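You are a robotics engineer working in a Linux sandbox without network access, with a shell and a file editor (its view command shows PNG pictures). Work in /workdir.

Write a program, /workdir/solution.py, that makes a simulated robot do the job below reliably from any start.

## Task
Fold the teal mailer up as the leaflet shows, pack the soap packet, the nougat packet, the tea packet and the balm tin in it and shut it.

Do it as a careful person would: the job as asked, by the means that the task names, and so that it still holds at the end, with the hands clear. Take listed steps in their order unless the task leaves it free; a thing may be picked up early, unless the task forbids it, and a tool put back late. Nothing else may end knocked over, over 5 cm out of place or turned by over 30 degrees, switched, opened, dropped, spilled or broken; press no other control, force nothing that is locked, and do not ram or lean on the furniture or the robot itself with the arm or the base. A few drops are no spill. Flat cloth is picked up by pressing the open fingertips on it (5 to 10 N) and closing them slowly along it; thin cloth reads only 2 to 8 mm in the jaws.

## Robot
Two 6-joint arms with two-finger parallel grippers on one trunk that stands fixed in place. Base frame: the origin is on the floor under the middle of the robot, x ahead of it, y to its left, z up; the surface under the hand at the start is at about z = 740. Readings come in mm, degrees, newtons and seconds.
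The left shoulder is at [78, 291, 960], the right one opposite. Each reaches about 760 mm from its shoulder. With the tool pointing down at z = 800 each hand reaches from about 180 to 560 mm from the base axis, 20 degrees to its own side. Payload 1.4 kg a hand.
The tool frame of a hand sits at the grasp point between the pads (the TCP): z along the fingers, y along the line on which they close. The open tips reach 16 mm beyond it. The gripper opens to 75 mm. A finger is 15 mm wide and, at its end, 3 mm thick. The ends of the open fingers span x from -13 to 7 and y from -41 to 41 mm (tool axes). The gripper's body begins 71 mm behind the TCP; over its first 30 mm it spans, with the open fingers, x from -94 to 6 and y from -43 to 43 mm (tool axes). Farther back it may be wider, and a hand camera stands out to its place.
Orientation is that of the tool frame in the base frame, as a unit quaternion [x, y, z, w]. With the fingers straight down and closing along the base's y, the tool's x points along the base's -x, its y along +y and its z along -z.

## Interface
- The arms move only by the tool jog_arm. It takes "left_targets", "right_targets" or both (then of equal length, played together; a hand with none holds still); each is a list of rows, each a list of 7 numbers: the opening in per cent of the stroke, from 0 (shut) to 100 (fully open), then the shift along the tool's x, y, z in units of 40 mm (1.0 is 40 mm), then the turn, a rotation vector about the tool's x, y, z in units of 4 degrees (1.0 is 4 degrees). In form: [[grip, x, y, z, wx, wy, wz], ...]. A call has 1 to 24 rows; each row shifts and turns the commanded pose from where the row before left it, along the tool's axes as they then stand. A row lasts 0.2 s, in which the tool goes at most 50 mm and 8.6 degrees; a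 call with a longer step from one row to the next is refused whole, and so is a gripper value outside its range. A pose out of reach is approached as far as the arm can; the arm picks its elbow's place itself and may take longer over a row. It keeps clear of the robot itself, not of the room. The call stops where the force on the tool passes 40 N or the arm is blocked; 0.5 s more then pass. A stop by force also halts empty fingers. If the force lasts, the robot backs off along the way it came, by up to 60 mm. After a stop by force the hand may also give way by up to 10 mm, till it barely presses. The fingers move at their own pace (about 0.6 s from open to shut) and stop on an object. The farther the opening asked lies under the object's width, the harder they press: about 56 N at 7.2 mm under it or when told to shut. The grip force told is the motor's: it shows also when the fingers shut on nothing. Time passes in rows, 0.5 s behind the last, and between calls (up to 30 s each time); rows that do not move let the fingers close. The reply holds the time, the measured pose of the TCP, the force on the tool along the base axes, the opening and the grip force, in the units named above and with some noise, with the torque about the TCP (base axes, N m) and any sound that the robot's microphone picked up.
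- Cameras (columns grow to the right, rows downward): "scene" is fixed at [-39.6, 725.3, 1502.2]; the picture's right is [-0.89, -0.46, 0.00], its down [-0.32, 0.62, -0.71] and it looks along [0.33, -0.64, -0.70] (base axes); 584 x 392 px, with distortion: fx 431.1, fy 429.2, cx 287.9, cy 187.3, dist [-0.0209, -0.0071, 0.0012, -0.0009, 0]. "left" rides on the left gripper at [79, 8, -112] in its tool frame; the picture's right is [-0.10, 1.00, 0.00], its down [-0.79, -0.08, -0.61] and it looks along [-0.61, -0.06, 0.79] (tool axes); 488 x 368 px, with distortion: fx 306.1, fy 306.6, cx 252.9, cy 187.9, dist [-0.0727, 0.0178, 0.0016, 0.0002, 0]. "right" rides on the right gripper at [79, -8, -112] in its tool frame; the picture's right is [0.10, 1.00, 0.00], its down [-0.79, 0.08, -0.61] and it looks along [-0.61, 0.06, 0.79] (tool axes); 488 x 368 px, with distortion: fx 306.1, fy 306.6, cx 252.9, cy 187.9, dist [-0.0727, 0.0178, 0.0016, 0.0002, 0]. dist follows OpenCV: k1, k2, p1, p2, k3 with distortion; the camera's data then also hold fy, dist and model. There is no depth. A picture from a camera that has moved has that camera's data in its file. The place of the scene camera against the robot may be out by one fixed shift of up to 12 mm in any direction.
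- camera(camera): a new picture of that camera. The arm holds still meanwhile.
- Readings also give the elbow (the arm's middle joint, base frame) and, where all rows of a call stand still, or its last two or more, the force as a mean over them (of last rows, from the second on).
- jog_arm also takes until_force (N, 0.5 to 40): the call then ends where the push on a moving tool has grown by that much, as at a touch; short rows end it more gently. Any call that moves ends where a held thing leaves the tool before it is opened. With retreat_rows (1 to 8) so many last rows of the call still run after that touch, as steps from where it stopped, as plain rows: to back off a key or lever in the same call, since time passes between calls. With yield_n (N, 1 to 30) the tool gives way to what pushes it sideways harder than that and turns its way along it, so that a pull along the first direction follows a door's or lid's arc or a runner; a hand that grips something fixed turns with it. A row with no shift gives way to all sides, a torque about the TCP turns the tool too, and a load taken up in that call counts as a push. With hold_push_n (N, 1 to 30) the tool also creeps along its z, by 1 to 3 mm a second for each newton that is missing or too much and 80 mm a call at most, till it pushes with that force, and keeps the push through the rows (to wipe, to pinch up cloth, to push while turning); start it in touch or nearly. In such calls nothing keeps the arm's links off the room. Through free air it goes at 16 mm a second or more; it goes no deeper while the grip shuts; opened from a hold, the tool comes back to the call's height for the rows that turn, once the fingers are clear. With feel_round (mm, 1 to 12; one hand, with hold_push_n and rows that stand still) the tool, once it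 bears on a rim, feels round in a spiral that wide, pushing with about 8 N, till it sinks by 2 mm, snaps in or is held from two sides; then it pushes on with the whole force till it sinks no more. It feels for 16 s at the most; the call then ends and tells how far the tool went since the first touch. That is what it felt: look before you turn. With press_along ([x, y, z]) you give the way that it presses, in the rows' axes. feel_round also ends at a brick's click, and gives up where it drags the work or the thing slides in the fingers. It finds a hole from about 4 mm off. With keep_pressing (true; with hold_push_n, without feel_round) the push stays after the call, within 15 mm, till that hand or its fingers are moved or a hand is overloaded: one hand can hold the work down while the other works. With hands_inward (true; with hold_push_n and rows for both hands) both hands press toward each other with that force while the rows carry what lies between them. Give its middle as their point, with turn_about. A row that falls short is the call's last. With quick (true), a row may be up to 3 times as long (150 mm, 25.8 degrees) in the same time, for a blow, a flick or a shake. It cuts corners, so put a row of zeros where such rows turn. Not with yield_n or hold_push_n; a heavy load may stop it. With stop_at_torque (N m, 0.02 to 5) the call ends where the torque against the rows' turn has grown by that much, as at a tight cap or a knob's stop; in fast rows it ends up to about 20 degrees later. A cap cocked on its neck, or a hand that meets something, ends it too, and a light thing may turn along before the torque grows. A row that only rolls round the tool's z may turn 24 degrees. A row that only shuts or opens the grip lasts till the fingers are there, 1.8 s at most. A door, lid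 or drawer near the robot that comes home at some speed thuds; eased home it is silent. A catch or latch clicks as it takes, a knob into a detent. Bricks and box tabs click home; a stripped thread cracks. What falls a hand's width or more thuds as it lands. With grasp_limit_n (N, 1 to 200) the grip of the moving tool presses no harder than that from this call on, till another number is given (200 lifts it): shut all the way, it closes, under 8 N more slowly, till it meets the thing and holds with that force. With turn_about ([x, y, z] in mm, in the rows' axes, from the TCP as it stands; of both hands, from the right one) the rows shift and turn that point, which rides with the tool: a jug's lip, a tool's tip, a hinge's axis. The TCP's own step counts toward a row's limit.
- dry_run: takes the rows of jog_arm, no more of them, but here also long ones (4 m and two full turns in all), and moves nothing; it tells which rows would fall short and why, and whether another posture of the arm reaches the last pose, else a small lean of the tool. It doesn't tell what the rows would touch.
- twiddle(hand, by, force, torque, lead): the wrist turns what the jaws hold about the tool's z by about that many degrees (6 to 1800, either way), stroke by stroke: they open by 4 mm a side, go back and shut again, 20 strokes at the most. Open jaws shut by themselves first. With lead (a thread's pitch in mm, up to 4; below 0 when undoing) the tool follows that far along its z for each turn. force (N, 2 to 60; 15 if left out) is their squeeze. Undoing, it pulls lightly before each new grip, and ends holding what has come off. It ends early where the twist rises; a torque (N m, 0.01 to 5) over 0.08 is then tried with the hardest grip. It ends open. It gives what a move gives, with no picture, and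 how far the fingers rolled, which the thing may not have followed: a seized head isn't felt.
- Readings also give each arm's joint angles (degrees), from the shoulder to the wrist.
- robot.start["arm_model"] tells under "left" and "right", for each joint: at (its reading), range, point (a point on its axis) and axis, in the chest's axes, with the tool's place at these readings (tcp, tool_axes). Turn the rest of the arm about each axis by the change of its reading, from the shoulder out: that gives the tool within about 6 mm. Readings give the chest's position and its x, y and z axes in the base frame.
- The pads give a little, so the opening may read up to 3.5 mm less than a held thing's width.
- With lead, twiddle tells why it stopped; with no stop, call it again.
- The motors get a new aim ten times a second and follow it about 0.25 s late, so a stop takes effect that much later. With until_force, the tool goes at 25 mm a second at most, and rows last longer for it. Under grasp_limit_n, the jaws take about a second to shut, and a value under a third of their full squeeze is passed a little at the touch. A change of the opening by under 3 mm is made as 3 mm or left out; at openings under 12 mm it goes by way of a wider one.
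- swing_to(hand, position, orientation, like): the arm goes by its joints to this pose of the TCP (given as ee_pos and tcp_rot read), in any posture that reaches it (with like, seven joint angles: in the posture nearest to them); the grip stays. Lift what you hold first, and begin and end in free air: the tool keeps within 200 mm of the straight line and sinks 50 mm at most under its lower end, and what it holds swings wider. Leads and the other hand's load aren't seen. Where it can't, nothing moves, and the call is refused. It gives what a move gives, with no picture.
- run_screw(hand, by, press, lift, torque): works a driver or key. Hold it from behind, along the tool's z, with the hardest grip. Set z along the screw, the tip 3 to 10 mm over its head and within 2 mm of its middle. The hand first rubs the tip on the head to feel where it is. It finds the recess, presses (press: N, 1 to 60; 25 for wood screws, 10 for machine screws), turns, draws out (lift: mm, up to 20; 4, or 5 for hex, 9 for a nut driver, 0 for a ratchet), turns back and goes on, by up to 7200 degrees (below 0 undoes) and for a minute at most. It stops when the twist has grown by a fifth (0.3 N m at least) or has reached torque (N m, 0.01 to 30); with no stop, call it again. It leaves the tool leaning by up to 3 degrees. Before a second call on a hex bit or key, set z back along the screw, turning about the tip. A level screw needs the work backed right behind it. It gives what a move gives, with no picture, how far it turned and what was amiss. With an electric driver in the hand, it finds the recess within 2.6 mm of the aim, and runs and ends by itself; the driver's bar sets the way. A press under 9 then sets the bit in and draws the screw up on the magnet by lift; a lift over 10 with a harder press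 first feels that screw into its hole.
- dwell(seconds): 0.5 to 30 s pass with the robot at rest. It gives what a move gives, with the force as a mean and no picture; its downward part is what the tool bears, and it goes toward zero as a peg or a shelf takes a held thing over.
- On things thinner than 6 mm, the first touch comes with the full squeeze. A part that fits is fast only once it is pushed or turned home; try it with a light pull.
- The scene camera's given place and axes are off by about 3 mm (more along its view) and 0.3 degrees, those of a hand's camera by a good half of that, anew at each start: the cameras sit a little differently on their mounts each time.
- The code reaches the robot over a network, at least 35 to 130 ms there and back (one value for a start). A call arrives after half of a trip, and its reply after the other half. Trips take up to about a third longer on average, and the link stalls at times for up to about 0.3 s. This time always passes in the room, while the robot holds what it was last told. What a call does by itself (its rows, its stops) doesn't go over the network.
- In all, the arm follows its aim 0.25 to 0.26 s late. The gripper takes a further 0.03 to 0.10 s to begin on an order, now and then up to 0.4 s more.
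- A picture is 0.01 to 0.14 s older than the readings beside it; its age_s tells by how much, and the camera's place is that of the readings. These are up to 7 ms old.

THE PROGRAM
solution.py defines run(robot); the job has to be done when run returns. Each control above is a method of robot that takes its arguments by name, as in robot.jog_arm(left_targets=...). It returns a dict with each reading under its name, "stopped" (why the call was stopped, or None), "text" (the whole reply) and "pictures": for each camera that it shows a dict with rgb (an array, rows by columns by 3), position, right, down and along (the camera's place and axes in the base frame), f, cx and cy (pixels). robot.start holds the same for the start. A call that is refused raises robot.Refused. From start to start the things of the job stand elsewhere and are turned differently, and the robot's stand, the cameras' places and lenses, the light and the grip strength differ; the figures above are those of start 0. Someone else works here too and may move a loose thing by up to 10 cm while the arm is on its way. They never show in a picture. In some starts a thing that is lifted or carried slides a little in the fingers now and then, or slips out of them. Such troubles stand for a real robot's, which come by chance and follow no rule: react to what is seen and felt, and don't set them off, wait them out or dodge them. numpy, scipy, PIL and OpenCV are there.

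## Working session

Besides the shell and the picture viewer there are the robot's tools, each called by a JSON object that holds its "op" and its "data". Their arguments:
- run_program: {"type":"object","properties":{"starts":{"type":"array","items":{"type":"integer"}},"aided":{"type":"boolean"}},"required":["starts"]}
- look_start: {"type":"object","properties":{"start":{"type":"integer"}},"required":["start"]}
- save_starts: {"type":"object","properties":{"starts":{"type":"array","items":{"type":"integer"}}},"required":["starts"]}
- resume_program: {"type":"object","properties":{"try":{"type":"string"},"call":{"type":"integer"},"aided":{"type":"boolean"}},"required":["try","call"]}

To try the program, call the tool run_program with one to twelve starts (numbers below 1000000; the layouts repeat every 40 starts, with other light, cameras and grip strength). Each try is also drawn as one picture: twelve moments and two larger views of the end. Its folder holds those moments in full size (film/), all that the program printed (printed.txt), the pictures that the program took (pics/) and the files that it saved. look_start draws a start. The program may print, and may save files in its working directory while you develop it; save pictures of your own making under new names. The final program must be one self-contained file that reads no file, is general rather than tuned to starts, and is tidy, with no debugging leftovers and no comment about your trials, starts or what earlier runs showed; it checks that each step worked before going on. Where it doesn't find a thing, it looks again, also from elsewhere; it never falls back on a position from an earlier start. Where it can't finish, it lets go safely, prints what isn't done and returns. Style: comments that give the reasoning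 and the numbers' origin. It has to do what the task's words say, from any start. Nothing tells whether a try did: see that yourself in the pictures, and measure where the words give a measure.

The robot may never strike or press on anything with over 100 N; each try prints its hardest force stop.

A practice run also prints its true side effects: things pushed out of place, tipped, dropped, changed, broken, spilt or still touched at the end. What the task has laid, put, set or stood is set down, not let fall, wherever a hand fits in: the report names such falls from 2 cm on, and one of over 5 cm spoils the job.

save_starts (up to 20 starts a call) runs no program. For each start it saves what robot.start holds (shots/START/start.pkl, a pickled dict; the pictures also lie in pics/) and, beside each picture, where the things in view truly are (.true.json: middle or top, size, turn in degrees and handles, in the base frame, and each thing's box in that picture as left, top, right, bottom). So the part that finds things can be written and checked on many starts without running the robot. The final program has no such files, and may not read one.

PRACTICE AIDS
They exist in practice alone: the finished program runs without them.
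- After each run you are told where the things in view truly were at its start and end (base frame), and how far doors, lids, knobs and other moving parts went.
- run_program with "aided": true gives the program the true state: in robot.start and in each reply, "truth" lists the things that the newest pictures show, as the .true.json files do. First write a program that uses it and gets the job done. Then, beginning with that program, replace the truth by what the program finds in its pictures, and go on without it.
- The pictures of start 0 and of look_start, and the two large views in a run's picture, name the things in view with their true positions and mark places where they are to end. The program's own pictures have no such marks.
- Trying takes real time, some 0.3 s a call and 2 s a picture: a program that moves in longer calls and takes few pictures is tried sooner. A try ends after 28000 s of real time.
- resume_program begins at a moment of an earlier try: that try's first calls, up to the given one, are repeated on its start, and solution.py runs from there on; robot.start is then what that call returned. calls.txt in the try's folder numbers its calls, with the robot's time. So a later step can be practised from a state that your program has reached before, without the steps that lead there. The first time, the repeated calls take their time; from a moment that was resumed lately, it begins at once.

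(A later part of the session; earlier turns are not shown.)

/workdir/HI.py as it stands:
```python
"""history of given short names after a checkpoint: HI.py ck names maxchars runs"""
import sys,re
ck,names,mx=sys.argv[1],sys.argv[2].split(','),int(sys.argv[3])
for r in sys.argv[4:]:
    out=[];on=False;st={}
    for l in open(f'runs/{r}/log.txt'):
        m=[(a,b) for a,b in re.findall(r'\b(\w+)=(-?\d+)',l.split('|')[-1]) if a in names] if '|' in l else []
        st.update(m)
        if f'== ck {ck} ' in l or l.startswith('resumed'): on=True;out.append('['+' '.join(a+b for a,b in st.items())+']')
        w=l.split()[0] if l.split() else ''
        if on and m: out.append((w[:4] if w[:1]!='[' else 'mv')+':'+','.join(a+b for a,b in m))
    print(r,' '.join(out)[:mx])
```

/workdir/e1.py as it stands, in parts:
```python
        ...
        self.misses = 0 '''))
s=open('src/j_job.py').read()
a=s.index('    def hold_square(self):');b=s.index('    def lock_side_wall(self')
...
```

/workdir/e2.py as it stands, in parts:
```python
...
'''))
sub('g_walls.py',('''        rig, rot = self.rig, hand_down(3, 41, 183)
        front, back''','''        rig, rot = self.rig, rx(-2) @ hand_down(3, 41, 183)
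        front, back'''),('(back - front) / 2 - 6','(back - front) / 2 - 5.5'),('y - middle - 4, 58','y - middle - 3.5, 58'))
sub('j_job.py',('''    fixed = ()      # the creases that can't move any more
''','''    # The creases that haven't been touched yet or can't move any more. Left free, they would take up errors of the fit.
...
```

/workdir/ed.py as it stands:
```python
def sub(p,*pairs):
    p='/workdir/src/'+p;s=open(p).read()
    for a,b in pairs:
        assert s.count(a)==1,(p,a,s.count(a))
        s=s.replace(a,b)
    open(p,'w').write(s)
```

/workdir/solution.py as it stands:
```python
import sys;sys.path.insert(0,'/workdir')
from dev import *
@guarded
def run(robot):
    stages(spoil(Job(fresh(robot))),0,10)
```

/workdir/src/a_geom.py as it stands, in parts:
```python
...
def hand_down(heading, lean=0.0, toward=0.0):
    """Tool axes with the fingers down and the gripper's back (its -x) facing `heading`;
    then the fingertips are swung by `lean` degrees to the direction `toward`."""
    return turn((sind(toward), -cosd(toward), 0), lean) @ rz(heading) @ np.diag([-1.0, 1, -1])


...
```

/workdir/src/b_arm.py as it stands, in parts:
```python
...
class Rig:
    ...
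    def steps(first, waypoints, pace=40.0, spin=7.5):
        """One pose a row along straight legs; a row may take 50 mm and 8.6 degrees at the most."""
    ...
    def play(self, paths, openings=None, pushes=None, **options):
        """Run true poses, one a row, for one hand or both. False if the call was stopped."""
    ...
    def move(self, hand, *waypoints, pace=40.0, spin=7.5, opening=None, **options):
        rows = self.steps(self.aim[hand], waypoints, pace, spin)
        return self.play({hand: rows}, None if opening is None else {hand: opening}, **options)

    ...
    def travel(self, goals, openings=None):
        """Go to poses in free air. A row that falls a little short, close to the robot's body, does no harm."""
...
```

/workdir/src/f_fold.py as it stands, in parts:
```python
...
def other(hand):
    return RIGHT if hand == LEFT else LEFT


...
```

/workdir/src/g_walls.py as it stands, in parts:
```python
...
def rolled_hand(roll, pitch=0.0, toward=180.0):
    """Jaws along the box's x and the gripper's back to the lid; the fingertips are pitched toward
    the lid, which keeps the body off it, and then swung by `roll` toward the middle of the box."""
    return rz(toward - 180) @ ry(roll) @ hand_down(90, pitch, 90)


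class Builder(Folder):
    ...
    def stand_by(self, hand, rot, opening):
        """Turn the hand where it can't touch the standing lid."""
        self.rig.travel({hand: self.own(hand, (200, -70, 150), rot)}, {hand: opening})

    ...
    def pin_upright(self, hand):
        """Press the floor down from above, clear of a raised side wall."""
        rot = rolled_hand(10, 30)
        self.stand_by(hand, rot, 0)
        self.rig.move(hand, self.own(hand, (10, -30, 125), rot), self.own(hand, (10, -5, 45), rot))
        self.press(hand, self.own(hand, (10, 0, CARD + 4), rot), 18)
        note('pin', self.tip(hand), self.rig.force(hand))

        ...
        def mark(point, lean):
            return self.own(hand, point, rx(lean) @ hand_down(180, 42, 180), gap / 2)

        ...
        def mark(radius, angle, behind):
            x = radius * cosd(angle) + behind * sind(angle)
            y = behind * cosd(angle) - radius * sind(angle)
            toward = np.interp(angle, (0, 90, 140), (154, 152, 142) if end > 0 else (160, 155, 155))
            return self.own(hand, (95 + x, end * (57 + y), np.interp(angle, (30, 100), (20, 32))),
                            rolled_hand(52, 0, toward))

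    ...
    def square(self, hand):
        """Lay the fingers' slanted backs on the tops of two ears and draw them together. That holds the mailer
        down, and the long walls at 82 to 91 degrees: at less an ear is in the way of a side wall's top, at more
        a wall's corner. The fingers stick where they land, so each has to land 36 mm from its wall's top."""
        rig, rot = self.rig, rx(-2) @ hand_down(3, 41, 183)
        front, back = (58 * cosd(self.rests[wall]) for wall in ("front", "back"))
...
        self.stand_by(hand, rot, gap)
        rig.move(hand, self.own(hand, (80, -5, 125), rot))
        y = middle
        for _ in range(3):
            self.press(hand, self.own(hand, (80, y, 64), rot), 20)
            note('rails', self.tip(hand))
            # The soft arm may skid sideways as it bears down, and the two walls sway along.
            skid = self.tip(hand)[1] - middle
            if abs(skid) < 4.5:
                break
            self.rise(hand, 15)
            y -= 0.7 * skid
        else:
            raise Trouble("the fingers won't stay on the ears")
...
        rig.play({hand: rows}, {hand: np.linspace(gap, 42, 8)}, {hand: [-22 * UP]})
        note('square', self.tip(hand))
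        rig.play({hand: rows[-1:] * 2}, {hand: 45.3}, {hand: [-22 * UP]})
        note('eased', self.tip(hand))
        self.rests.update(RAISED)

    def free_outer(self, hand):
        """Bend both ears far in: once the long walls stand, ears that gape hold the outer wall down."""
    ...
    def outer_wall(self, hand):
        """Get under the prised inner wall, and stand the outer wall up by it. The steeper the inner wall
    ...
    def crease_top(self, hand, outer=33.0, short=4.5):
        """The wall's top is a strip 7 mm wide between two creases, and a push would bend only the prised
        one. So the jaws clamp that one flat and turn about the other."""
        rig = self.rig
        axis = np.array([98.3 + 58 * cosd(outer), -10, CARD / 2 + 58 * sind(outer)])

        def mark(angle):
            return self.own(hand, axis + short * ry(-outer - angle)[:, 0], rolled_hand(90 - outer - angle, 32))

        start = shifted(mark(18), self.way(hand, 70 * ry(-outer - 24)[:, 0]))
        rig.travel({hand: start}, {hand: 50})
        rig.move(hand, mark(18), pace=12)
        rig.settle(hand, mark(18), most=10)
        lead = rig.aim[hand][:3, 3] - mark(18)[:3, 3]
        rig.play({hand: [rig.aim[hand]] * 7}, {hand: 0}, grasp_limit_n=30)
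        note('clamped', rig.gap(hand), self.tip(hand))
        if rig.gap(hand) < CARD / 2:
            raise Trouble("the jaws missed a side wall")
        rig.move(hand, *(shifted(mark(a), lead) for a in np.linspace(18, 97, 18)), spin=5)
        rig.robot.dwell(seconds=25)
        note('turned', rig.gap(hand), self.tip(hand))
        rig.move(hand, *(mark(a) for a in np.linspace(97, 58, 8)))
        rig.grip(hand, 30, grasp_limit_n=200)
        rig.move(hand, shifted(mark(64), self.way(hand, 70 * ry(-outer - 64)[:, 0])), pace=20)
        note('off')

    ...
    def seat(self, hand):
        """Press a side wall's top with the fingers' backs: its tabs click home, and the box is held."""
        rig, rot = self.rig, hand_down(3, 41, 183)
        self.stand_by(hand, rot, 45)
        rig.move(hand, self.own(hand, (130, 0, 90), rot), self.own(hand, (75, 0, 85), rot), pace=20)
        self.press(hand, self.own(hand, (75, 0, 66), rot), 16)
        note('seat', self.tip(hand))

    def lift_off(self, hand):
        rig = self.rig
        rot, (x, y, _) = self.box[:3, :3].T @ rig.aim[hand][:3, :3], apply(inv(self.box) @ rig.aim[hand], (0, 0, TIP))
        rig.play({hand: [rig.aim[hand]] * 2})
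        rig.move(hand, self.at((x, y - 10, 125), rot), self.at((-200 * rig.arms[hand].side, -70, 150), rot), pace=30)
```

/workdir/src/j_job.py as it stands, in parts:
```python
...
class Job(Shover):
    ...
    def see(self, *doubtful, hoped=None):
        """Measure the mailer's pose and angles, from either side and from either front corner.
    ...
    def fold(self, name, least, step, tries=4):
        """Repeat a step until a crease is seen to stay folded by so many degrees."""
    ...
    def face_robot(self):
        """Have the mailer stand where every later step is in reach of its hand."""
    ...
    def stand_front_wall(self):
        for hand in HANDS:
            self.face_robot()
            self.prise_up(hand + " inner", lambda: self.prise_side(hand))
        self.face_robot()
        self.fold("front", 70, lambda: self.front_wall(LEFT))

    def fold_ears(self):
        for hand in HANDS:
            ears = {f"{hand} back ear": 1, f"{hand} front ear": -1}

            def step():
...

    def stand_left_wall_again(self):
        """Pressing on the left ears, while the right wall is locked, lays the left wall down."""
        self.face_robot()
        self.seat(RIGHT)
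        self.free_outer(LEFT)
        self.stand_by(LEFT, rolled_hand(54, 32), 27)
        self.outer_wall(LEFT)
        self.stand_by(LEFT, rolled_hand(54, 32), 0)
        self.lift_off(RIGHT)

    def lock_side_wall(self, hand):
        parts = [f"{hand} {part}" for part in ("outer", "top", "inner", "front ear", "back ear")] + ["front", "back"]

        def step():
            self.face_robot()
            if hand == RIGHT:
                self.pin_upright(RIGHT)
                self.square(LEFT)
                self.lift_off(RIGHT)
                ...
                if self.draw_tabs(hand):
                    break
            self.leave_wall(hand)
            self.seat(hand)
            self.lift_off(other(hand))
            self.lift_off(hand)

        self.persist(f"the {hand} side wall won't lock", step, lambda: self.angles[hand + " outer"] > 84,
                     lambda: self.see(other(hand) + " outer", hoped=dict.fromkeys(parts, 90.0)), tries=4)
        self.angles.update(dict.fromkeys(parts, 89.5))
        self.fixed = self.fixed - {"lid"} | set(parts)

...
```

```bash
cd /workdir; grep -B4 -A4 "#839" runs/118_start92/log.txt | cut -c1-220 | tail -9; cat > e3.py <<'E'
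from ed import sub
sub('g_walls.py',('''The fingers stick where they land, so each has to land 36 mm from its wall's top."""
        rig, rot = self.rig, rx(-2) @ hand_down(3, 41, 183)''','''The fingers stick where they land, so they close by as much as the walls' tops lean out."""
        rig, rot = self.rig, rx(-0.5) @ hand_down(3, 41, 183)'''),
('''        gap, middle = 40 + front + back, (back - front) / 2 - 5.5
''','''        # The more the walls lean, the farther to the front the hand stays, as the lid could topple the back wall.
        gap, shut, middle = 74, 76 - front - back, (back - front) / 2 - (back + front) / 6
'''),('abs(skid) < 4.5','abs(skid) < 5'),('np.linspace(gap, 42, 8)','np.linspace(gap, shut, 8)'),('{hand: 45.3}','{hand: shut + 3.3}'),
('''70 * ry(-outer - 24)[:, 0]))
        rig.travel({hand: start}, {hand: 50})''','''70 * ry(-outer - 15)[:, 0]))
        rig.travel({hand: start}, {hand: 68})'''),
('''        rig.move(hand, mark(18), pace=12)
''','''        rig.play({hand: rig.steps(start, [mark(18)], 12)}, {hand: [68, 68, 68, 62, 56, 50]})
'''))
s=open('src/j_job.py').read()
a=s.index('    def stand_left_wall_again(self):');b=s.index('    def lock_side_wall(self')
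s=s[:a]+'''    def hold_upright(self, holder):
        """Hold the mailer down with its long walls upright; a locked side wall keeps them so by itself."""
        if holder + " outer" in self.fixed:
            return self.seat(holder)
        self.pin_upright(other(holder))
        self.square(holder)
        self.lift_off(other(holder))

    def stand_wall_again(self, hand):
        """As the long walls come upright, their ears may lay an outer wall down again."""
        self.face_robot()
        self.hold_upright(other(hand))
        self.free_outer(hand)
        self.stand_by(hand, rolled_hand(54, 32), 27)
        self.outer_wall(hand)
        self.stand_by(hand, rolled_hand(54, 32), 0)
        self.lift_off(other(hand))

'''+s[b:]
open('src/j_job.py','w').write(s)
sub('j_job.py',('''            self.face_robot()
            if hand == RIGHT:
                self.pin_upright(RIGHT)
                self.square(LEFT)
                self.lift_off(RIGHT)
            else:
                self.fold("left outer", 25, self.stand_left_wall_again)
                self.seat(RIGHT)
''','''            self.fold(hand + " outer", 25, lambda: self.stand_wall_again(hand))
            self.face_robot()
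            self.hold_upright(other(hand))
'''),
('''lambda: self.see(other(hand) + " outer", hoped''','''lambda: self.see(*({"left outer", "right outer"} - self.fixed), hoped'''))
E
python e3.py; python HI.py 9 lo 200 $(ls runs | grep -E '^11[78]_') | cut -c1-150 | head -14
```

```text
again 8.6 | #826 lbe=51 ri=110 x=445 y=-7
slid [104.8 -17.    8.1] 10.1 | #828 x=443 y=-5 tilt=0
off | #831 lbe=59 lo=14 ro=88 rt=63 ri=90 y=-15 tilt=14
seat [82.1  1.  57.1] | #834 rfe=86 lbe=50 rbe=84 lo=10 ro=55 rt=38 ri=81 x=446 y=-17 yaw=-93 tilt=0
   #839 left hand out of reach, approached as far as the arm can: row 16 (row 16: joint 4 at its end (1 is at the shoulder); short by 6.0 mm and 6.0 degrees)
TROUBLE see the left arm can't reach where it has to go | #841 F=85 rfe=83 rbe=79 ro=52 rt=43 ri=73
SEE [437. -28.] -93.5 err -9 -11 -0.9 lfe~79 rfe~90 rbe~90 rt~88 ri~56 0.94 | #854 
ll won't lock", step, lambda: self.angles[hand + " outer"] > 84,
    ~~~~~~~~~~~~^^^^^^^^^^^^^^^^^^^^^^^^^^^^^^^^^^^^^^^^^^^^^^^^^^^^^^^^^^^^^^^^^^^^^^^^^^^^^^^^^^^^^
117_start80 [lo38] rail:lo16 squa:lo0 ease:lo6 down:lo4 ears:lo13 mv:lo39 clam:lo36 turn:lo38 mv:lo36 down:lo89
117_start81 [lo38] rail:lo10 squa:lo3 ease:lo7 agai:lo6 seat:lo4 SEE:lo5 ears:lo14 mv:lo84 mv:lo40 clam:lo35 off:lo33 down:lo89
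117_start82 [lo38] rail:lo13 squa:lo9 ease:lo13 off:lo11 seat:lo10 ears:lo20 mv:lo87 mv:lo41 clam:lo36 turn:lo45 off:lo31 down:lo90
117_start83 [lo38] rail:lo12 squa:lo8 ease:lo13 down:lo10 seat:lo8 ears:lo19 mv:lo85 mv:lo40 clam:lo33 turn:lo37 off:lo33 down:lo89
117_start84 [lo39] rail:lo13 ease:lo15 clam:lo16 turn:lo14 off:lo13 down:lo9 agai:lo7 slid:lo5 seat:lo2 ears:lo14 mv:lo41 clam:lo36 turn:lo42 mv:lo33 
117_start85 [lo36] rail:lo17 squa:lo0 ease:lo5 down:lo3 ears:lo13 mv:lo83 mv:lo39 clam:lo31 turn:lo29 down:lo89
117_start86 
117_start87 [lo38] rail:lo14 squa:lo4 ease:lo10 ears:lo18 mv:lo86 mv:lo41 clam:lo33 turn:lo41 mv:lo32 down:lo89
117_start88 
117_start89 [lo38] rail:lo12 squa:lo7 ease:lo12 down:lo11 seat:lo8 ears:lo19 mv:lo84 mv:lo40 clam:lo35 mv:lo32 down:lo89
117_start90 [lo39] rail:lo13 ease:lo15 ears:lo22 mv:lo88 mv:lo42 clam:lo38 turn:lo42 off:lo29 mv:lo33 down:lo90
117_start91 [lo38] rail:lo15 seat:lo14 ears:lo22 mv:lo86 mv:lo40 clam:lo34 turn:lo39 mv:lo31 down:lo90
118_start86 [lo39] rail:lo12 ease:lo13 down:lo11 off:lo9 SEE:lo19 rail:lo14 squa:lo1 down:lo2 mv:lo4 mv:lo11 mv:lo79 mv:lo36 turn:lo39 off:lo32 down:l
118_start88 [lo39] rail:lo8 squa:lo14 ease:lo16 SEE:lo20 rail:lo18 squa:lo0 ease:lo4 SEE:lo14 squa:lo2 ease:lo4 SEE:lo14 rail:lo11 squa:lo1 SEE:lo12
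```

```bash
cd /workdir && cp -r src bak/src_118e3 && cat full.sh && cat build.py && cat dev.py && wc -l src/*.py
```

```text
cat > /workdir/solution.py <<EOT
import sys;sys.path.insert(0,'/workdir')
from dev import *
@guarded
def run(robot):
    stages(Job(fresh(robot)),0${1:+,$1})
EOT
"""concatenate src/*.py into the self-contained program, without the development hooks"""
import glob,re,sys
out=[]
for f in sorted(glob.glob('/workdir/src/*.py')):
    L=[l for l in open(f).read().rstrip().split('\n') if not re.match(r'\s*(note\(|keep\(|seen\(|ALL\.|if DEBUG|before = self\.box, dict|self\.quality)',l)]
    out.append('\n'.join(L))
s='\n\n\n'.join(out)+'\n'
s=re.sub(r'except Trouble as trouble:\n(\s+)self\.withdraw',r'except Trouble:\n\1self.withdraw',s)
s=re.sub(r'\n{4,}','\n\n\n',s)
compile(s,'solution.py','exec');open(sys.argv[1] if len(sys.argv)>1 else '/workdir/solution.py','w').write(s);print(len(s.split('\n')),'lines')
"""dev harness: loads src/*.py into one namespace, logs, checkpoints"""
import glob,pickle,os,time,traceback
for _f in sorted(glob.glob('/workdir/src/*.py')): exec(compile(open(_f).read(),_f,'exec'))
np.set_printoptions(precision=1,suppress=True,linewidth=200)
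def log(*a,**k):
    with open('log.txt','a') as f: print(*a,file=f,**k)
SHORT={'front wall':'F','back wall':'B','lid':'lid','tuck flap':'T','left front ear':'lfe','right front ear':'rfe','left back ear':'lbe','right back ear':'rbe','left outer wall':'lo','left wall top':'lt','left inner wall':'li','right outer wall':'ro','right wall top':'rt','right inner wall':'ri','left lid wing':'lw','right lid wing':'rw'}
class Spy:
    def __init__(s,robot,n=0):
        s.robot=robot;s.Refused=robot.Refused;s.start=dict(robot.start);s.n=n;s.truth={};s.see(robot.start);s.t=0
    def see(s,r):
        s.truth={t['name']:t for t in r.get('truth',[])}
    def __getattr__(s,name):
        def call(**kw):
            r=getattr(s.robot,name)(**kw);s.n+=1;s.see(r);s.t=r.get('time',s.t)
            if r.get('stopped'): log('   #%d stopped: %s'%(s.n,r['stopped']))
            for l in r['text'].split('\n'):
                if any(w in l for w in('short','heard')): log('   #%d'%s.n,l[:200])
            return r
        return call
    def angles(s): return {v:s.truth['teal mailer '+k]['now'] for k,v in SHORT.items() if 'teal mailer '+k in s.truth}
    def state(s,only=None):
        m=s.truth.get('teal mailer');a=s.angles()
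        return ('' if only else '#%d '%s.n)+s.delta(dict(a,**(dict(x=m['centre'][0],y=m['centre'][1],yaw=m['yaw'],tilt=m['tilt']) if m else {})))
    seen={}
    def delta(s,a):
        ch={k:v for k,v in a.items() if abs(v-s.seen.get(k,0))>=(0.6 if k in "FB" else 1.5)};s.seen.update(ch);return ' '.join(f'{k}={v:.0f}' for k,v in ch.items())
    def box(s):
        m=s.truth['teal mailer'];return pose([*m['centre'][:2],740],rz(m['yaw']))
def save(name,rig,**kw):
    d={k:v for k,v in rig.__dict__.items() if k!='robot'}
    pickle.dump(dict(rig=d,n=rig.robot.n,**kw),open(f'ck_{name}.pkl','wb'));log(f'== ck {name} at call {rig.robot.n} t={rig.robot.t:.0f}')
def load(robot,run,name):
    d=pickle.load(open(glob.glob(f'/workdir/runs/{run}*/ck_{name}.pkl'.replace('/*/','/'))[0],'rb'))
    rig=Rig.__new__(Rig);rig.__dict__.update(d['rig']);rig.robot=Spy(robot,d['n']);return rig,d
def tipT(B,p,R): return B@pose(np.array(p,float)-R@[0,0,TIP],R)
def tip(rig,h,B): return apply(inv(B)@rig.where(h),[0,0,TIP])
def shot(rig,*cams):
    for c in cams or ['scene']: rig.picture(c)
def relocate(rig,h,B):
    v=rig.picture(h);f=fit_camera(v,inv(B)@v.place,(30,20,12,8,5,3,3))
    Bn=v.place@inv(f[0]);p=apply(inv(Bn)@rig.where(h),[0,0,TIP]);w=apply(Bn,[p[0],p[1],0])
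    R=rz(yaw_of(Bn));return pose([*(w-R@[p[0],p[1],0])[:2],740],R)
def ptT(B,p,R,pt): return B@pose(np.array(p,float)-R@np.array(pt,float),R)
def ptat(rig,h,B,pt): return apply(inv(B)@rig.where(h),pt)
def leanof(rig,h,B):
    z=(inv(B)@rig.where(h))[:3,2];return np.degrees([np.arctan2(z[0],-z[2]),np.arctan2(z[1],-z[2])])
def segd(a0,a1,b0,b1):
    u=a1-a0;v=b1-b0;w=a0-b0
    a=(u*u).sum(-1)+1e-9;b=(u*v).sum(-1);c=(v*v).sum(-1)+1e-9;d=(u*w).sum(-1);e=(v*w).sum(-1)
    s=np.clip((b*e-c*d)/(a*c-b*b+1e-6),0,1);t=np.clip((b*s+e)/c,0,1);s=np.clip((b*t-d)/a,0,1)
    return np.linalg.norm(w+s[...,None]*u-t[...,None]*v,axis=-1)
CAPN=['motor','back','front','cam','brk','rail','f+','f-','g+','g-','fore','wrist','w2']
def capsules(arm,q,op):
    T,P,A=arm.chain(q);s=arm.side;o=op/2
    C=np.array([[-44,0,-170,-44,0,-110,34],[-80,-28,-87,-80,28,-87,17],[-10,-28,-87,-10,28,-87,17],[85,-8,-112,85,8,-112,24],[0,0,-110,70,0,-120,14],[-44,-45,-95,-44,45,-95,14],
     [0,o+2,12,0,o+12,-60,7],[0,-o-2,12,0,-o-12,-60,7],[0,o+2,12,-80,o+12,-58,7],[0,-o-2,12,-80,-o-12,-58,7]],float)
    return np.r_[apply(T,C[:,:3]),P[2:5]],np.r_[apply(T,C[:,3:6]),P[3:6]],np.r_[C[:,6],40,50,30]
def clearance(arms,q,op=(0,0)):
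    a0,a1,ra=capsules(arms[LEFT],q[0],op[0]);b0,b1,rb=capsules(arms[RIGHT],q[1],op[1])
    d=segd(a0[:,None],a1[:,None],b0[None],b1[None])-ra[:,None]-rb;i,j=np.unravel_index(d.argmin(),d.shape)
    return round(d.min()),CAPN[i],CAPN[j]
def offline(i=15):
    st=pickle.load(open(f'/workdir/shots/{i}/start.pkl','rb'));return {h:Arm(st,h) for h in HANDS}
def ik(arm,T,push=None):
    az=np.degrees(np.arctan2(T[1,3]-300*arm.side,T[0,3]-60));best=None
    for roll in (0,-80,80):
        c,q,m=arm.command_for(T,np.array([-az,30,90,60,90,roll]),push)
        if m<.5: return q
def guarded(f):
    def run(robot):
        t=time.time()
        try: f(robot)
        except Exception: log(traceback.format_exc()[-500:])
        log('wall %.0f'%(time.time()-t))
    return run
SPY=[None]
def note(*a,end=None): log(*a,'|',SPY[0].state(end) if SPY[0] else '',end=';  ' if end else None)
_load=load
def load(robot,run,name):
    rig,d=_load(robot,run,name);SPY[0]=rig.robot;return rig,d
def fresh(robot):
    SPY[0]=Spy(robot);return Rig(SPY[0])
def truebox(spy):
    m=spy.truth['teal mailer'];B=pose([*m['centre'][:2],740],rz(m['yaw']));P=[];Q=[]
    for k,t in spy.truth.items():
        for nm,x in(('left outer wall',-98.3),('right outer wall',98.3)):
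            if k.endswith(nm): P.append([x,0]);Q.append(t['pivot'][:2])
        for nm,y in(('front wall',-56.4),('back wall',56.4)):
            if k.endswith(nm): P.append([0,y]);Q.append(t['pivot'][:2])
    P=np.array(P+[[0,0]],float);Q=np.array(Q+[m['centre'][:2]])
    f=lambda x:np.r_[(P@rz(x[2])[:2,:2].T+x[:2]-Q).ravel(),x[2]-m['yaw']]
    x=least_squares(f,[*m['centre'][:2],m['yaw']]).x;return pose([x[0],x[1],740],rz(x[2]))
def cheat(F,off=(3.8,-.4,0)):
    F.rig.picture('scene');F.box=shifted(truebox(F.rig.robot),off);note('box',F.box[:2,3],round(yaw_of(F.box),1))
DEBUG=False
ALL=[]
def keep(name,obj):
    import gzip;pickle.dump(obj,open(name+'.pkl','wb'))
def renew(v,gap=0,rig=None):
    d=dict(rgb=v.rgb,right=v.place[:3,0],down=v.place[:3,1],along=v.place[:3,2],position=v.place[:3,3],f=v.focal[0],fy=v.focal[1],cx=v.centre[0],cy=v.centre[1],dist=v.dist)
    w=View(d,v.name)
    if v.name in HANDS: w.hide(v.place@inv(v.seat),gap)
    return w
def miss(F,thing,place):
    q='';t=F.rig.robot.truth.get(thing.name)
    if place is None: return None,q
    if not t: return place[:2,3].round(),q
    return place[:2,3].round(),'err',place[:2,3]-t['centre'][:2],0 if thing.round else round((yaw_of(place)-t['yaw']+90)%180-90),q
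def slim(v):
    w=View.__new__(View);w.__dict__.update({k:x for k,x in v.__dict__.items() if k not in('cool','teal','warm','hue','vivid','bright','chroma')});return w
def fat(v):
    w=renew(v);w.clear=v.clear;return w
LONG={'F':'front','B':'back','lid':'lid','T':'tuck','lfe':'left front ear','rfe':'right front ear','lbe':'left back ear','rbe':'right back ear','lo':'left outer','lt':'left top','li':'left inner','ro':'right outer','rt':'right top','ri':'right inner','lw':'left wing','rw':'right wing'}
SEEN=[]
def seen(F,views,before,doubtful,agreement):
    spy=F.rig.robot;tb=truebox(spy) if 'teal mailer' in spy.truth else None;ta=spy.angles()
    SEEN.append(dict(V=[slim(v) for v in views],before=before,doubtful=doubtful,fixed=F.fixed,box=F.box,angles=dict(F.angles),tb=tb,ta=dict(spy.seen),n=spy.n))
    bad={k:round(F.angles[LONG[k]]) for k,v in ta.items() if abs(F.angles[LONG[k]]-v)>7 or LONG[k] in doubtful}
    note('SEE',F.box[:2,3].round(),round(yaw_of(F.box),1),'' if tb is None else 'err %.0f %.0f %.1f'%(*(F.box-tb)[:2,3],wrap(yaw_of(F.box)-yaw_of(tb))),' '.join(f'{k}~{v}' for k,v in bad.items()),'%.2f'%agreement)
def ck(F,name): save(name,F.rig,F={k:v for k,v in F.__dict__.items() if k!='rig'})
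Arm.least=np.array([-148.,-88,24,-88,2,-118])
def resume(robot,run,name):
    rig,d=load(robot,run,name);F=Job(rig);F.__dict__.update(d['F']);return F
STAGES=['calibrate','clear_table','line_up','calibrate','stand_back_wall','face_robot','stand_front_wall','fold_ears','stand_outer_walls','lock_side_walls','pack_all','fold_wings','close_lid']
def stages(F,a=0,b=None):
    try:
        for i,n in list(enumerate(STAGES))[a:b]: getattr(F,n)();ck(F,str(i+1))
    finally:
        keep('views',dict(V=[(n,slim(v)) for n,v in ALL],hue=F.table and F.table.chroma));keep('seen',SEEN)
def auto(robot,*cands):
    """resume from whichever of the checkpoints 'run:ck' matches robot.start"""
    for c in cands:
        run,name=c.split(':')
        for f in glob.glob(f'/workdir/runs/{run}*/ck_{name}.pkl'):
            r=pickle.load(open(f,'rb'))['rig']['reading']
            if np.abs(np.array(r['left_joint angles']+r['right_joint angles'])-np.array(robot.start['left_joint angles']+robot.start['right_joint angles'])).max()<0.25 and abs(r['time']-robot.start['time'])<3:
                log('resumed',f.split('/')[-2],name);return resume(robot,f.split('/')[-2]+'/',name),int(name)
    raise Exception('no checkpoint matches')
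DEBUG_SKIP=[]
MODE=['H']
def spoil(F):
    """makes the first try at the right lock fail, to practise the second"""
    real=Job.draw_tabs;n=[0]
    def draw(self,hand):
        n[0]+=1
        return real(self,hand) if n[0]>7 else False
    Job.draw_tabs=draw
    return F
   120 src/a_geom.py
   370 src/b_arm.py
   112 src/c_view.py
   133 src/d_blank.py
    91 src/e_model.py
   139 src/ea_table.py
   185 src/f_fold.py
   275 src/g_walls.py
   131 src/h_lid.py
   360 src/i_things.py
   165 src/ia_shove.py
   250 src/j_job.py
    27 src/k_run.py
  2358 total
```

```bash
cd /workdir && cat src/g_walls.py
```

```text
BESIDE_LID = (115, 45, 232), hand_down(180, 35, 180)
# The angles to which the long walls spring back after being drawn upright, and after a push on an ear.
# They repeat to 1.5 degrees, which is better than a picture tells them.
RAISED, LEANING = {"front": 83.0, "back": 81.0}, {"front": 76.0, "back": 72.0}


def rolled_hand(roll, pitch=0.0, toward=180.0):
    """Jaws along the box's x and the gripper's back to the lid; the fingertips are pitched toward
    the lid, which keeps the body off it, and then swung by `roll` toward the middle of the box."""
    return rz(toward - 180) @ ry(roll) @ hand_down(90, pitch, 90)


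class Builder(Folder):
    """The steps done with the front wall toward the robot. Each hand works on its own side;
    figures are given for the right one and mirrored for the left."""

    def take_lid(self, hand):
        """Grip the standing lid by its top and draw it upright, wherever it leaned before."""
        rig, rot = self.rig, hand_down(180, 45, 180)
        grasp = self.own(hand, apply(panel_poses(self.angles)["lid"], (35, 216, 0)), rot)
        rig.travel({hand: self.own(hand, *BESIDE_LID)}, {hand: STROKE})
        rig.move(hand, grasp @ pose((0, 0, -60)), grasp, pace=15)
        rig.grip(hand, 0)
        note('gripped', rig.gap(hand))
        if rig.gap(hand) < 1:
            raise Trouble("the jaws missed the lid")
        rig.move(hand, self.own(hand, (35, 58, 160), rot), pace=12)
        self.rests["back"] = RAISED["back"]
        note('upright')

    def leave_lid(self, hand):
        rig = self.rig
        rig.grip(hand, STROKE)
        rig.move(hand, rig.aim[hand] @ pose((0, 0, -60)), self.own(hand, *BESIDE_LID), pace=20)
        note('put')

    def carry(self, hand, goal, lift=35.0):
        """Lift the blank by its standing lid and set it down at `goal`."""
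        rig, start = self.rig, self.box
        self.take_lid(hand)
        grasp = inv(start) @ rig.aim[hand]
        # It is turned before it goes forward, so that its side wall swings clear of the leaflet.
        way = [pose(blend(start, goal, moved)[:3, 3] + UP * lift, blend(start, goal, turned)[:3, :3]) @ grasp
               for moved, turned in ((0, 0), (0, 0.33), (0.35, 0.67), (1, 1))]
        rig.move(hand, *way, pace=12, spin=4)
        rig.settle(hand, way[-1])
        self.box = goal
        note('carried')
        rig.move(hand, shifted(rig.aim[hand], UP * -lift), pace=8)
        self.leave_lid(hand)

    def stand_by(self, hand, rot, opening):
        """Turn the hand where it can't touch the standing lid."""
        self.rig.travel({hand: self.own(hand, (200, -70, 150), rot)}, {hand: opening})

    def pin(self, hand, point=(0, 1), gap=44.0, pitch=42.0, tilt=0.0, heading=178.0):
        """Press the floor down from the side. Two spread fingertips also keep it from turning."""
        rot, (x, y) = rx(tilt) @ hand_down(heading, pitch, heading), point
        self.stand_by(hand, rot, gap)
        self.rig.move(hand, self.own(hand, (x + 60, -12, 100), rot), self.own(hand, (x + 10, y / 2, 50), rot))
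        self.press(hand, self.own(hand, (x, y, CARD + 5), rot), 28)
        note('pin', self.tip(hand), self.rig.force(hand))

    def pin_upright(self, hand):
        """Press the floor down from above, clear of a raised side wall."""
        rot = rolled_hand(10, 30)
        self.stand_by(hand, rot, 0)
        self.rig.move(hand, self.own(hand, (10, -30, 125), rot), self.own(hand, (10, -5, 45), rot))
        self.press(hand, self.own(hand, (10, 0, CARD + 4), rot), 18)
        note('pin', self.tip(hand), self.rig.force(hand))

    def unpin(self, hand):
        rig = self.rig
        rig.play({hand: [rig.aim[hand]] * 2})
        rig.move(hand, *(shifted(rig.aim[hand], self.way(hand, by)) for by in ((10, -5, 50), (40, -15, 95), (170, -50, 120))),
                 pace=30)

    def front_wall(self, hand, bend=140.0):
        rig, x, gap = self.rig, 18, 30
        front = Crease(x, -56.4, 90, 58.2)

        def mark(point, lean):
            return self.own(hand, point, rx(lean) @ hand_down(180, 42, 180), gap / 2)

        scoop = [mark((x, -126, 50), 30), mark((x, -124, 18), 33), mark((x, -122, 10), 35), mark((x, -103, 10), 35)]
        sweep = [(mark(front.arc(47, a), 40), self.way(hand, front.normal(a))) for a in np.linspace(24, bend, 15)]
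        self.pin(other(hand), (22, 20), 0, 47, 10, 180)
        rig.travel({hand: scoop[0]}, {hand: gap})
        rig.move(hand, scoop[1], pace=20)
        rig.move(hand, *scoop[2:], pace=5)
        note('under', self.tip(hand, -rig.arms[hand].side * gap / 2))
        push, _ = rig.drive(hand, sweep, 1.5, 10, -rig.arms[hand].side * gap / 2)
        note("held")
        rig.robot.dwell(seconds=8)
        rig.back_off(hand, [p for p, _ in sweep[-3:-9:-2]] + [mark((x + 20, -95, 90), 30)], push)
        self.unpin(other(hand))
        note('off')

    def ear(self, hand, end, bend=140.0):
        """Swing the ear of the back (end = 1) or front wall (-1) into the box, and tell whether it went.
        It is pushed low at first, or its wall would lean in and the ear would jam on the card below."""
        rig = self.rig

        def mark(radius, angle, behind):
            x = radius * cosd(angle) + behind * sind(angle)
            y = behind * cosd(angle) - radius * sind(angle)
            toward = np.interp(angle, (0, 90, 140), (154, 152, 142) if end > 0 else (160, 155, 155))
            return self.own(hand, (95 + x, end * (57 + y), np.interp(angle, (30, 100), (20, 32))),
                            rolled_hand(52, 0, toward))

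        start = [mark(75, 0, 28 if end > 0 else 45), mark(39, 0, 33 if end > 0 else 30)]
        sweep = [(mark(39, a, np.interp(a, (100, 140), (9, 5))), self.way(hand, (-sind(a), -end * cosd(a), 0)))
                 for a in np.linspace(0, bend, 11)]
        rig.travel({hand: shifted(start[0], UP * 50)}, {hand: 0})
        rig.move(hand, *start, pace=20)
        push, share = rig.drive(hand, sweep, 0.5, 5)
        note("held", round(share, 2))
        rig.robot.dwell(seconds=4)
        back = [sweep[max(round(share * len(sweep)) - i, 0)][0] for i in (3, 5)]
        rig.back_off(hand, back + [shifted(back[-1], self.way(hand, (60, 0, 50)))], push)
        wall = "back" if end > 0 else "front"
        self.rests[wall] = LEANING[wall]
        note('off')
        return share > 0.8

    def prise_side(self, hand):
        side = 1 if hand == RIGHT else -1
        return self.prise(hand, [Crease(163 * side, 3, 90 + 90 * side, 54)], (25, 18, 32))

    def square(self, hand):
        """Lay the fingers' slanted backs on the tops of two ears and draw them together. That holds the mailer
        down, and the long walls at 82 to 91 degrees: at less an ear is in the way of a side wall's top, at more
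        a wall's corner. The fingers stick where they land, so they close by as much as the walls' tops lean out."""
        rig, rot = self.rig, rx(-0.5) @ hand_down(3, 41, 183)
        front, back = (58 * cosd(self.rests[wall]) for wall in ("front", "back"))
        # The more the walls lean, the farther to the front the hand stays, as the lid could topple the back wall.
        gap, shut, middle = 74, 76 - front - back, (back - front) / 2 - (back + front) / 6
        self.stand_by(hand, rot, gap)
        rig.move(hand, self.own(hand, (80, -5, 125), rot))
        y = middle
        for _ in range(3):
            self.press(hand, self.own(hand, (80, y, 64), rot), 20)
            note('rails', self.tip(hand))
            # The soft arm may skid sideways as it bears down, and the two walls sway along.
            skid = self.tip(hand)[1] - middle
            if abs(skid) < 5:
                break
            self.rise(hand, 15)
            y -= 0.7 * skid
        else:
            raise Trouble("the fingers won't stay on the ears")
        rows = [self.own(hand, p, rot) for p in np.linspace((80, y, 64), (80, y - middle - 3.5, 58), 8)]
        rig.play({hand: rows}, {hand: np.linspace(gap, shut, 8)}, {hand: [-22 * UP]})
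        note('square', self.tip(hand))
        rig.play({hand: rows[-1:] * 2}, {hand: shut + 3.3}, {hand: [-22 * UP]})
        note('eased', self.tip(hand))
        self.rests.update(RAISED)

    def free_outer(self, hand):
        """Bend both ears far in: once the long walls stand, ears that gape hold the outer wall down."""
        rig, rot = self.rig, hand_down(178, 36, 178)
        self.stand_by(hand, rot, 62)
        rig.move(hand, self.own(hand, (150, 0, 115), rot), self.own(hand, (148, 0, 46), rot), pace=20)
        rig.move(hand, self.own(hand, (126, 0, 41), rot), pace=6)
        rig.play({hand: [rig.aim[hand]] * 3}, {hand: [52, 43, 34]})
        inside = self.own(hand, (48, 0, 33), rot)
        rig.move(hand, self.own(hand, (105, 0, 36), rot), inside, pace=6)
        rig.settle(hand, inside, most=10)
        note('ears in', self.tip(hand))
        rig.play({hand: [rig.aim[hand]] * 16}, {hand: [42, 50, 58, 66]})
        note('spread', self.tip(hand))
        rig.move(hand, self.own(hand, (55, 0, 80), rot), self.own(hand, (100, -20, 140), rot), pace=10)
        note('off')

    def side_pose(self, hand, x, z, gap, roll):
        """The hand astride a side wall, with its outer fingertip at x, z."""
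        return self.own(hand, (x, -10, z), rolled_hand(roll, 32), -gap / 2)

    def side_path(self, hand, keys, pace, push=(0, 0, 0)):
        keys = np.array(keys, float)
        rows = [keys[0]]
        for a, b in zip(keys, keys[1:]):
            count = int(np.ceil(np.abs(b - a).max() / pace))
            rows += [a + (b - a) * (i + 1) / count for i in range(count)]
        self.rig.play({hand: [self.side_pose(hand, *row) for row in rows]}, {hand: [row[2] for row in rows]},
                      {hand: [self.way(hand, push)]})
        note('   ', keys[-1], self.tip(hand, self.rig.arms[hand].side * self.rig.gap(hand) / 2).round(), self.rig.gap(hand))

    def outer_wall(self, hand):
        """Get under the prised inner wall, and stand the outer wall up by it. The steeper the inner wall
        is, and the more often it has slipped off the finger, the farther in that has to go."""
        radius = 104 - min(0.6 * max(self.angles[hand + " inner"] - 20, 0) + 5 * self.misses, 18)
        self.rig.travel({hand: self.side_pose(hand, 236, 60, 0, 54)}, {hand: 0})
        self.side_path(hand, [(236, 60, 0, 54), (234, 14, 0, 54)], 15)
        self.side_path(hand, [(234, 14, 0, 54), (230, 5, 0, 54), (102 + radius, 5, 0, 54)], 5)
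        # Along this arc the flap doesn't slide on the finger, and the lowest crease has the most leverage.
        arc = [(101 + radius * cosd(a), radius * sind(a), 0, 54) for a in np.linspace(3, 100, 10)]
        self.side_path(hand, arc, 8)
        self.side_path(hand, arc[:-5:-1] + [(190, 70, 0, 54)], 15)

    def crease_top(self, hand, outer=33.0, short=4.5):
        """The wall's top is a strip 7 mm wide between two creases, and a push would bend only the prised
        one. So the jaws clamp that one flat and turn about the other."""
        rig = self.rig
        axis = np.array([98.3 + 58 * cosd(outer), -10, CARD / 2 + 58 * sind(outer)])

        def mark(angle):
            return self.own(hand, axis + short * ry(-outer - angle)[:, 0], rolled_hand(90 - outer - angle, 32))

        start = shifted(mark(18), self.way(hand, 70 * ry(-outer - 15)[:, 0]))
        rig.travel({hand: start}, {hand: 68})
        rig.play({hand: rig.steps(start, [mark(18)], 12)}, {hand: [68, 68, 68, 62, 56, 50]})
        rig.settle(hand, mark(18), most=10)
        lead = rig.aim[hand][:3, 3] - mark(18)[:3, 3]
        rig.play({hand: [rig.aim[hand]] * 7}, {hand: 0}, grasp_limit_n=30)
        note('clamped', rig.gap(hand), self.tip(hand))
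        if rig.gap(hand) < CARD / 2:
            raise Trouble("the jaws missed a side wall")
        rig.move(hand, *(shifted(mark(a), lead) for a in np.linspace(18, 97, 18)), spin=5)
        rig.robot.dwell(seconds=25)
        note('turned', rig.gap(hand), self.tip(hand))
        rig.move(hand, *(mark(a) for a in np.linspace(97, 58, 8)))
        rig.grip(hand, 30, grasp_limit_n=200)
        rig.move(hand, shifted(mark(64), self.way(hand, 70 * ry(-outer - 64)[:, 0])), pace=20)
        note('off')

    def inner_wall(self, hand):
        """Roll the inner wall over the ears and pinch it against the outer wall."""
        rig = self.rig
        rig.travel({hand: self.side_pose(hand, 215, 95, 36, 40)}, {hand: 36})
        self.side_path(hand, [(215, 95, 36, 40), (200, 36, 36, 54), (175, 33, 36, 54)], 15)
        # The upper finger pushes, on a path that would slide it toward the wall's free edge:
        # its friction then straightens the inner crease and leaves the bend to the other.
        keys = [(156, 39, 36, 54), (134, 48, 36, 52), (115, 52, 36, 45), (102, 54, 36, 30), (102, 49, 36, 15),
                (102, 40, 33, 5), (101, 28, 29, 0), (101, 17, 27, 0)]
        rig.track(hand, [(self.side_pose(hand, *key), key[2]) for key in keys])
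        note('down', self.tip(hand, rig.arms[hand].side * rig.gap(hand) / 2))
        # The tabs jam on the floor unless the inner finger lifts them, which a small roll does.
        for roll in (0, 4, 8):
            rig.play({hand: [self.side_pose(hand, 100, 16, 10, roll)] * (3 if roll else 6)}, {hand: 0})
            note('pinched', roll, rig.gap(hand), self.tip(hand))
            if rig.gap(hand) < 12.5:
                break

    def draw_tabs(self, hand):
        """A light pinch sliding down the wall draws the tabs into their slots. True if they click."""
        rig, clicks = self.rig, self.rig.clicks
        self.side_path(hand, [(101.5, 16, 13, 0), (101.5, 30, 13, 0)], 5)
        rig.play({hand: [self.side_pose(hand, 100, 30, 10, -1)] * 4}, {hand: 0})
        note('again', rig.gap(hand))
        rig.play({hand: [rig.aim[hand]] * 3}, grasp_limit_n=4)
        rows = [self.side_pose(hand, 100, z, 10, roll) for z, roll in zip(np.linspace(29, 11, 12), (0, -2, -2, 0) * 3)]
        rig.play({hand: rows}, pushes={hand: [(0, 0, -f) for f in (2, 4, 6)]})
        note('slid', self.tip(hand), rig.gap(hand))
        rig.play({hand: [self.side_pose(hand, 100, 14, 10, 0)] * 2}, grasp_limit_n=200)
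        return rig.clicks > clicks

    def leave_wall(self, hand):
        self.rig.play({hand: [self.rig.aim[hand]] * 4}, {hand: [13, 16, 22, 30]})
        self.rise(hand, 60)
        note('off')

    def seat(self, hand):
        """Press a side wall's top with the fingers' backs: its tabs click home, and the box is held."""
        rig, rot = self.rig, hand_down(3, 41, 183)
        self.stand_by(hand, rot, 45)
        rig.move(hand, self.own(hand, (130, 0, 90), rot), self.own(hand, (75, 0, 85), rot), pace=20)
        self.press(hand, self.own(hand, (75, 0, 66), rot), 16)
        note('seat', self.tip(hand))

    def lift_off(self, hand):
        rig = self.rig
        rot, (x, y, _) = self.box[:3, :3].T @ rig.aim[hand][:3, :3], apply(inv(self.box) @ rig.aim[hand], (0, 0, TIP))
        rig.play({hand: [rig.aim[hand]] * 2})
        rig.move(hand, self.at((x, y - 10, 125), rot), self.at((-200 * rig.arms[hand].side, -70, 150), rot), pace=30)
```

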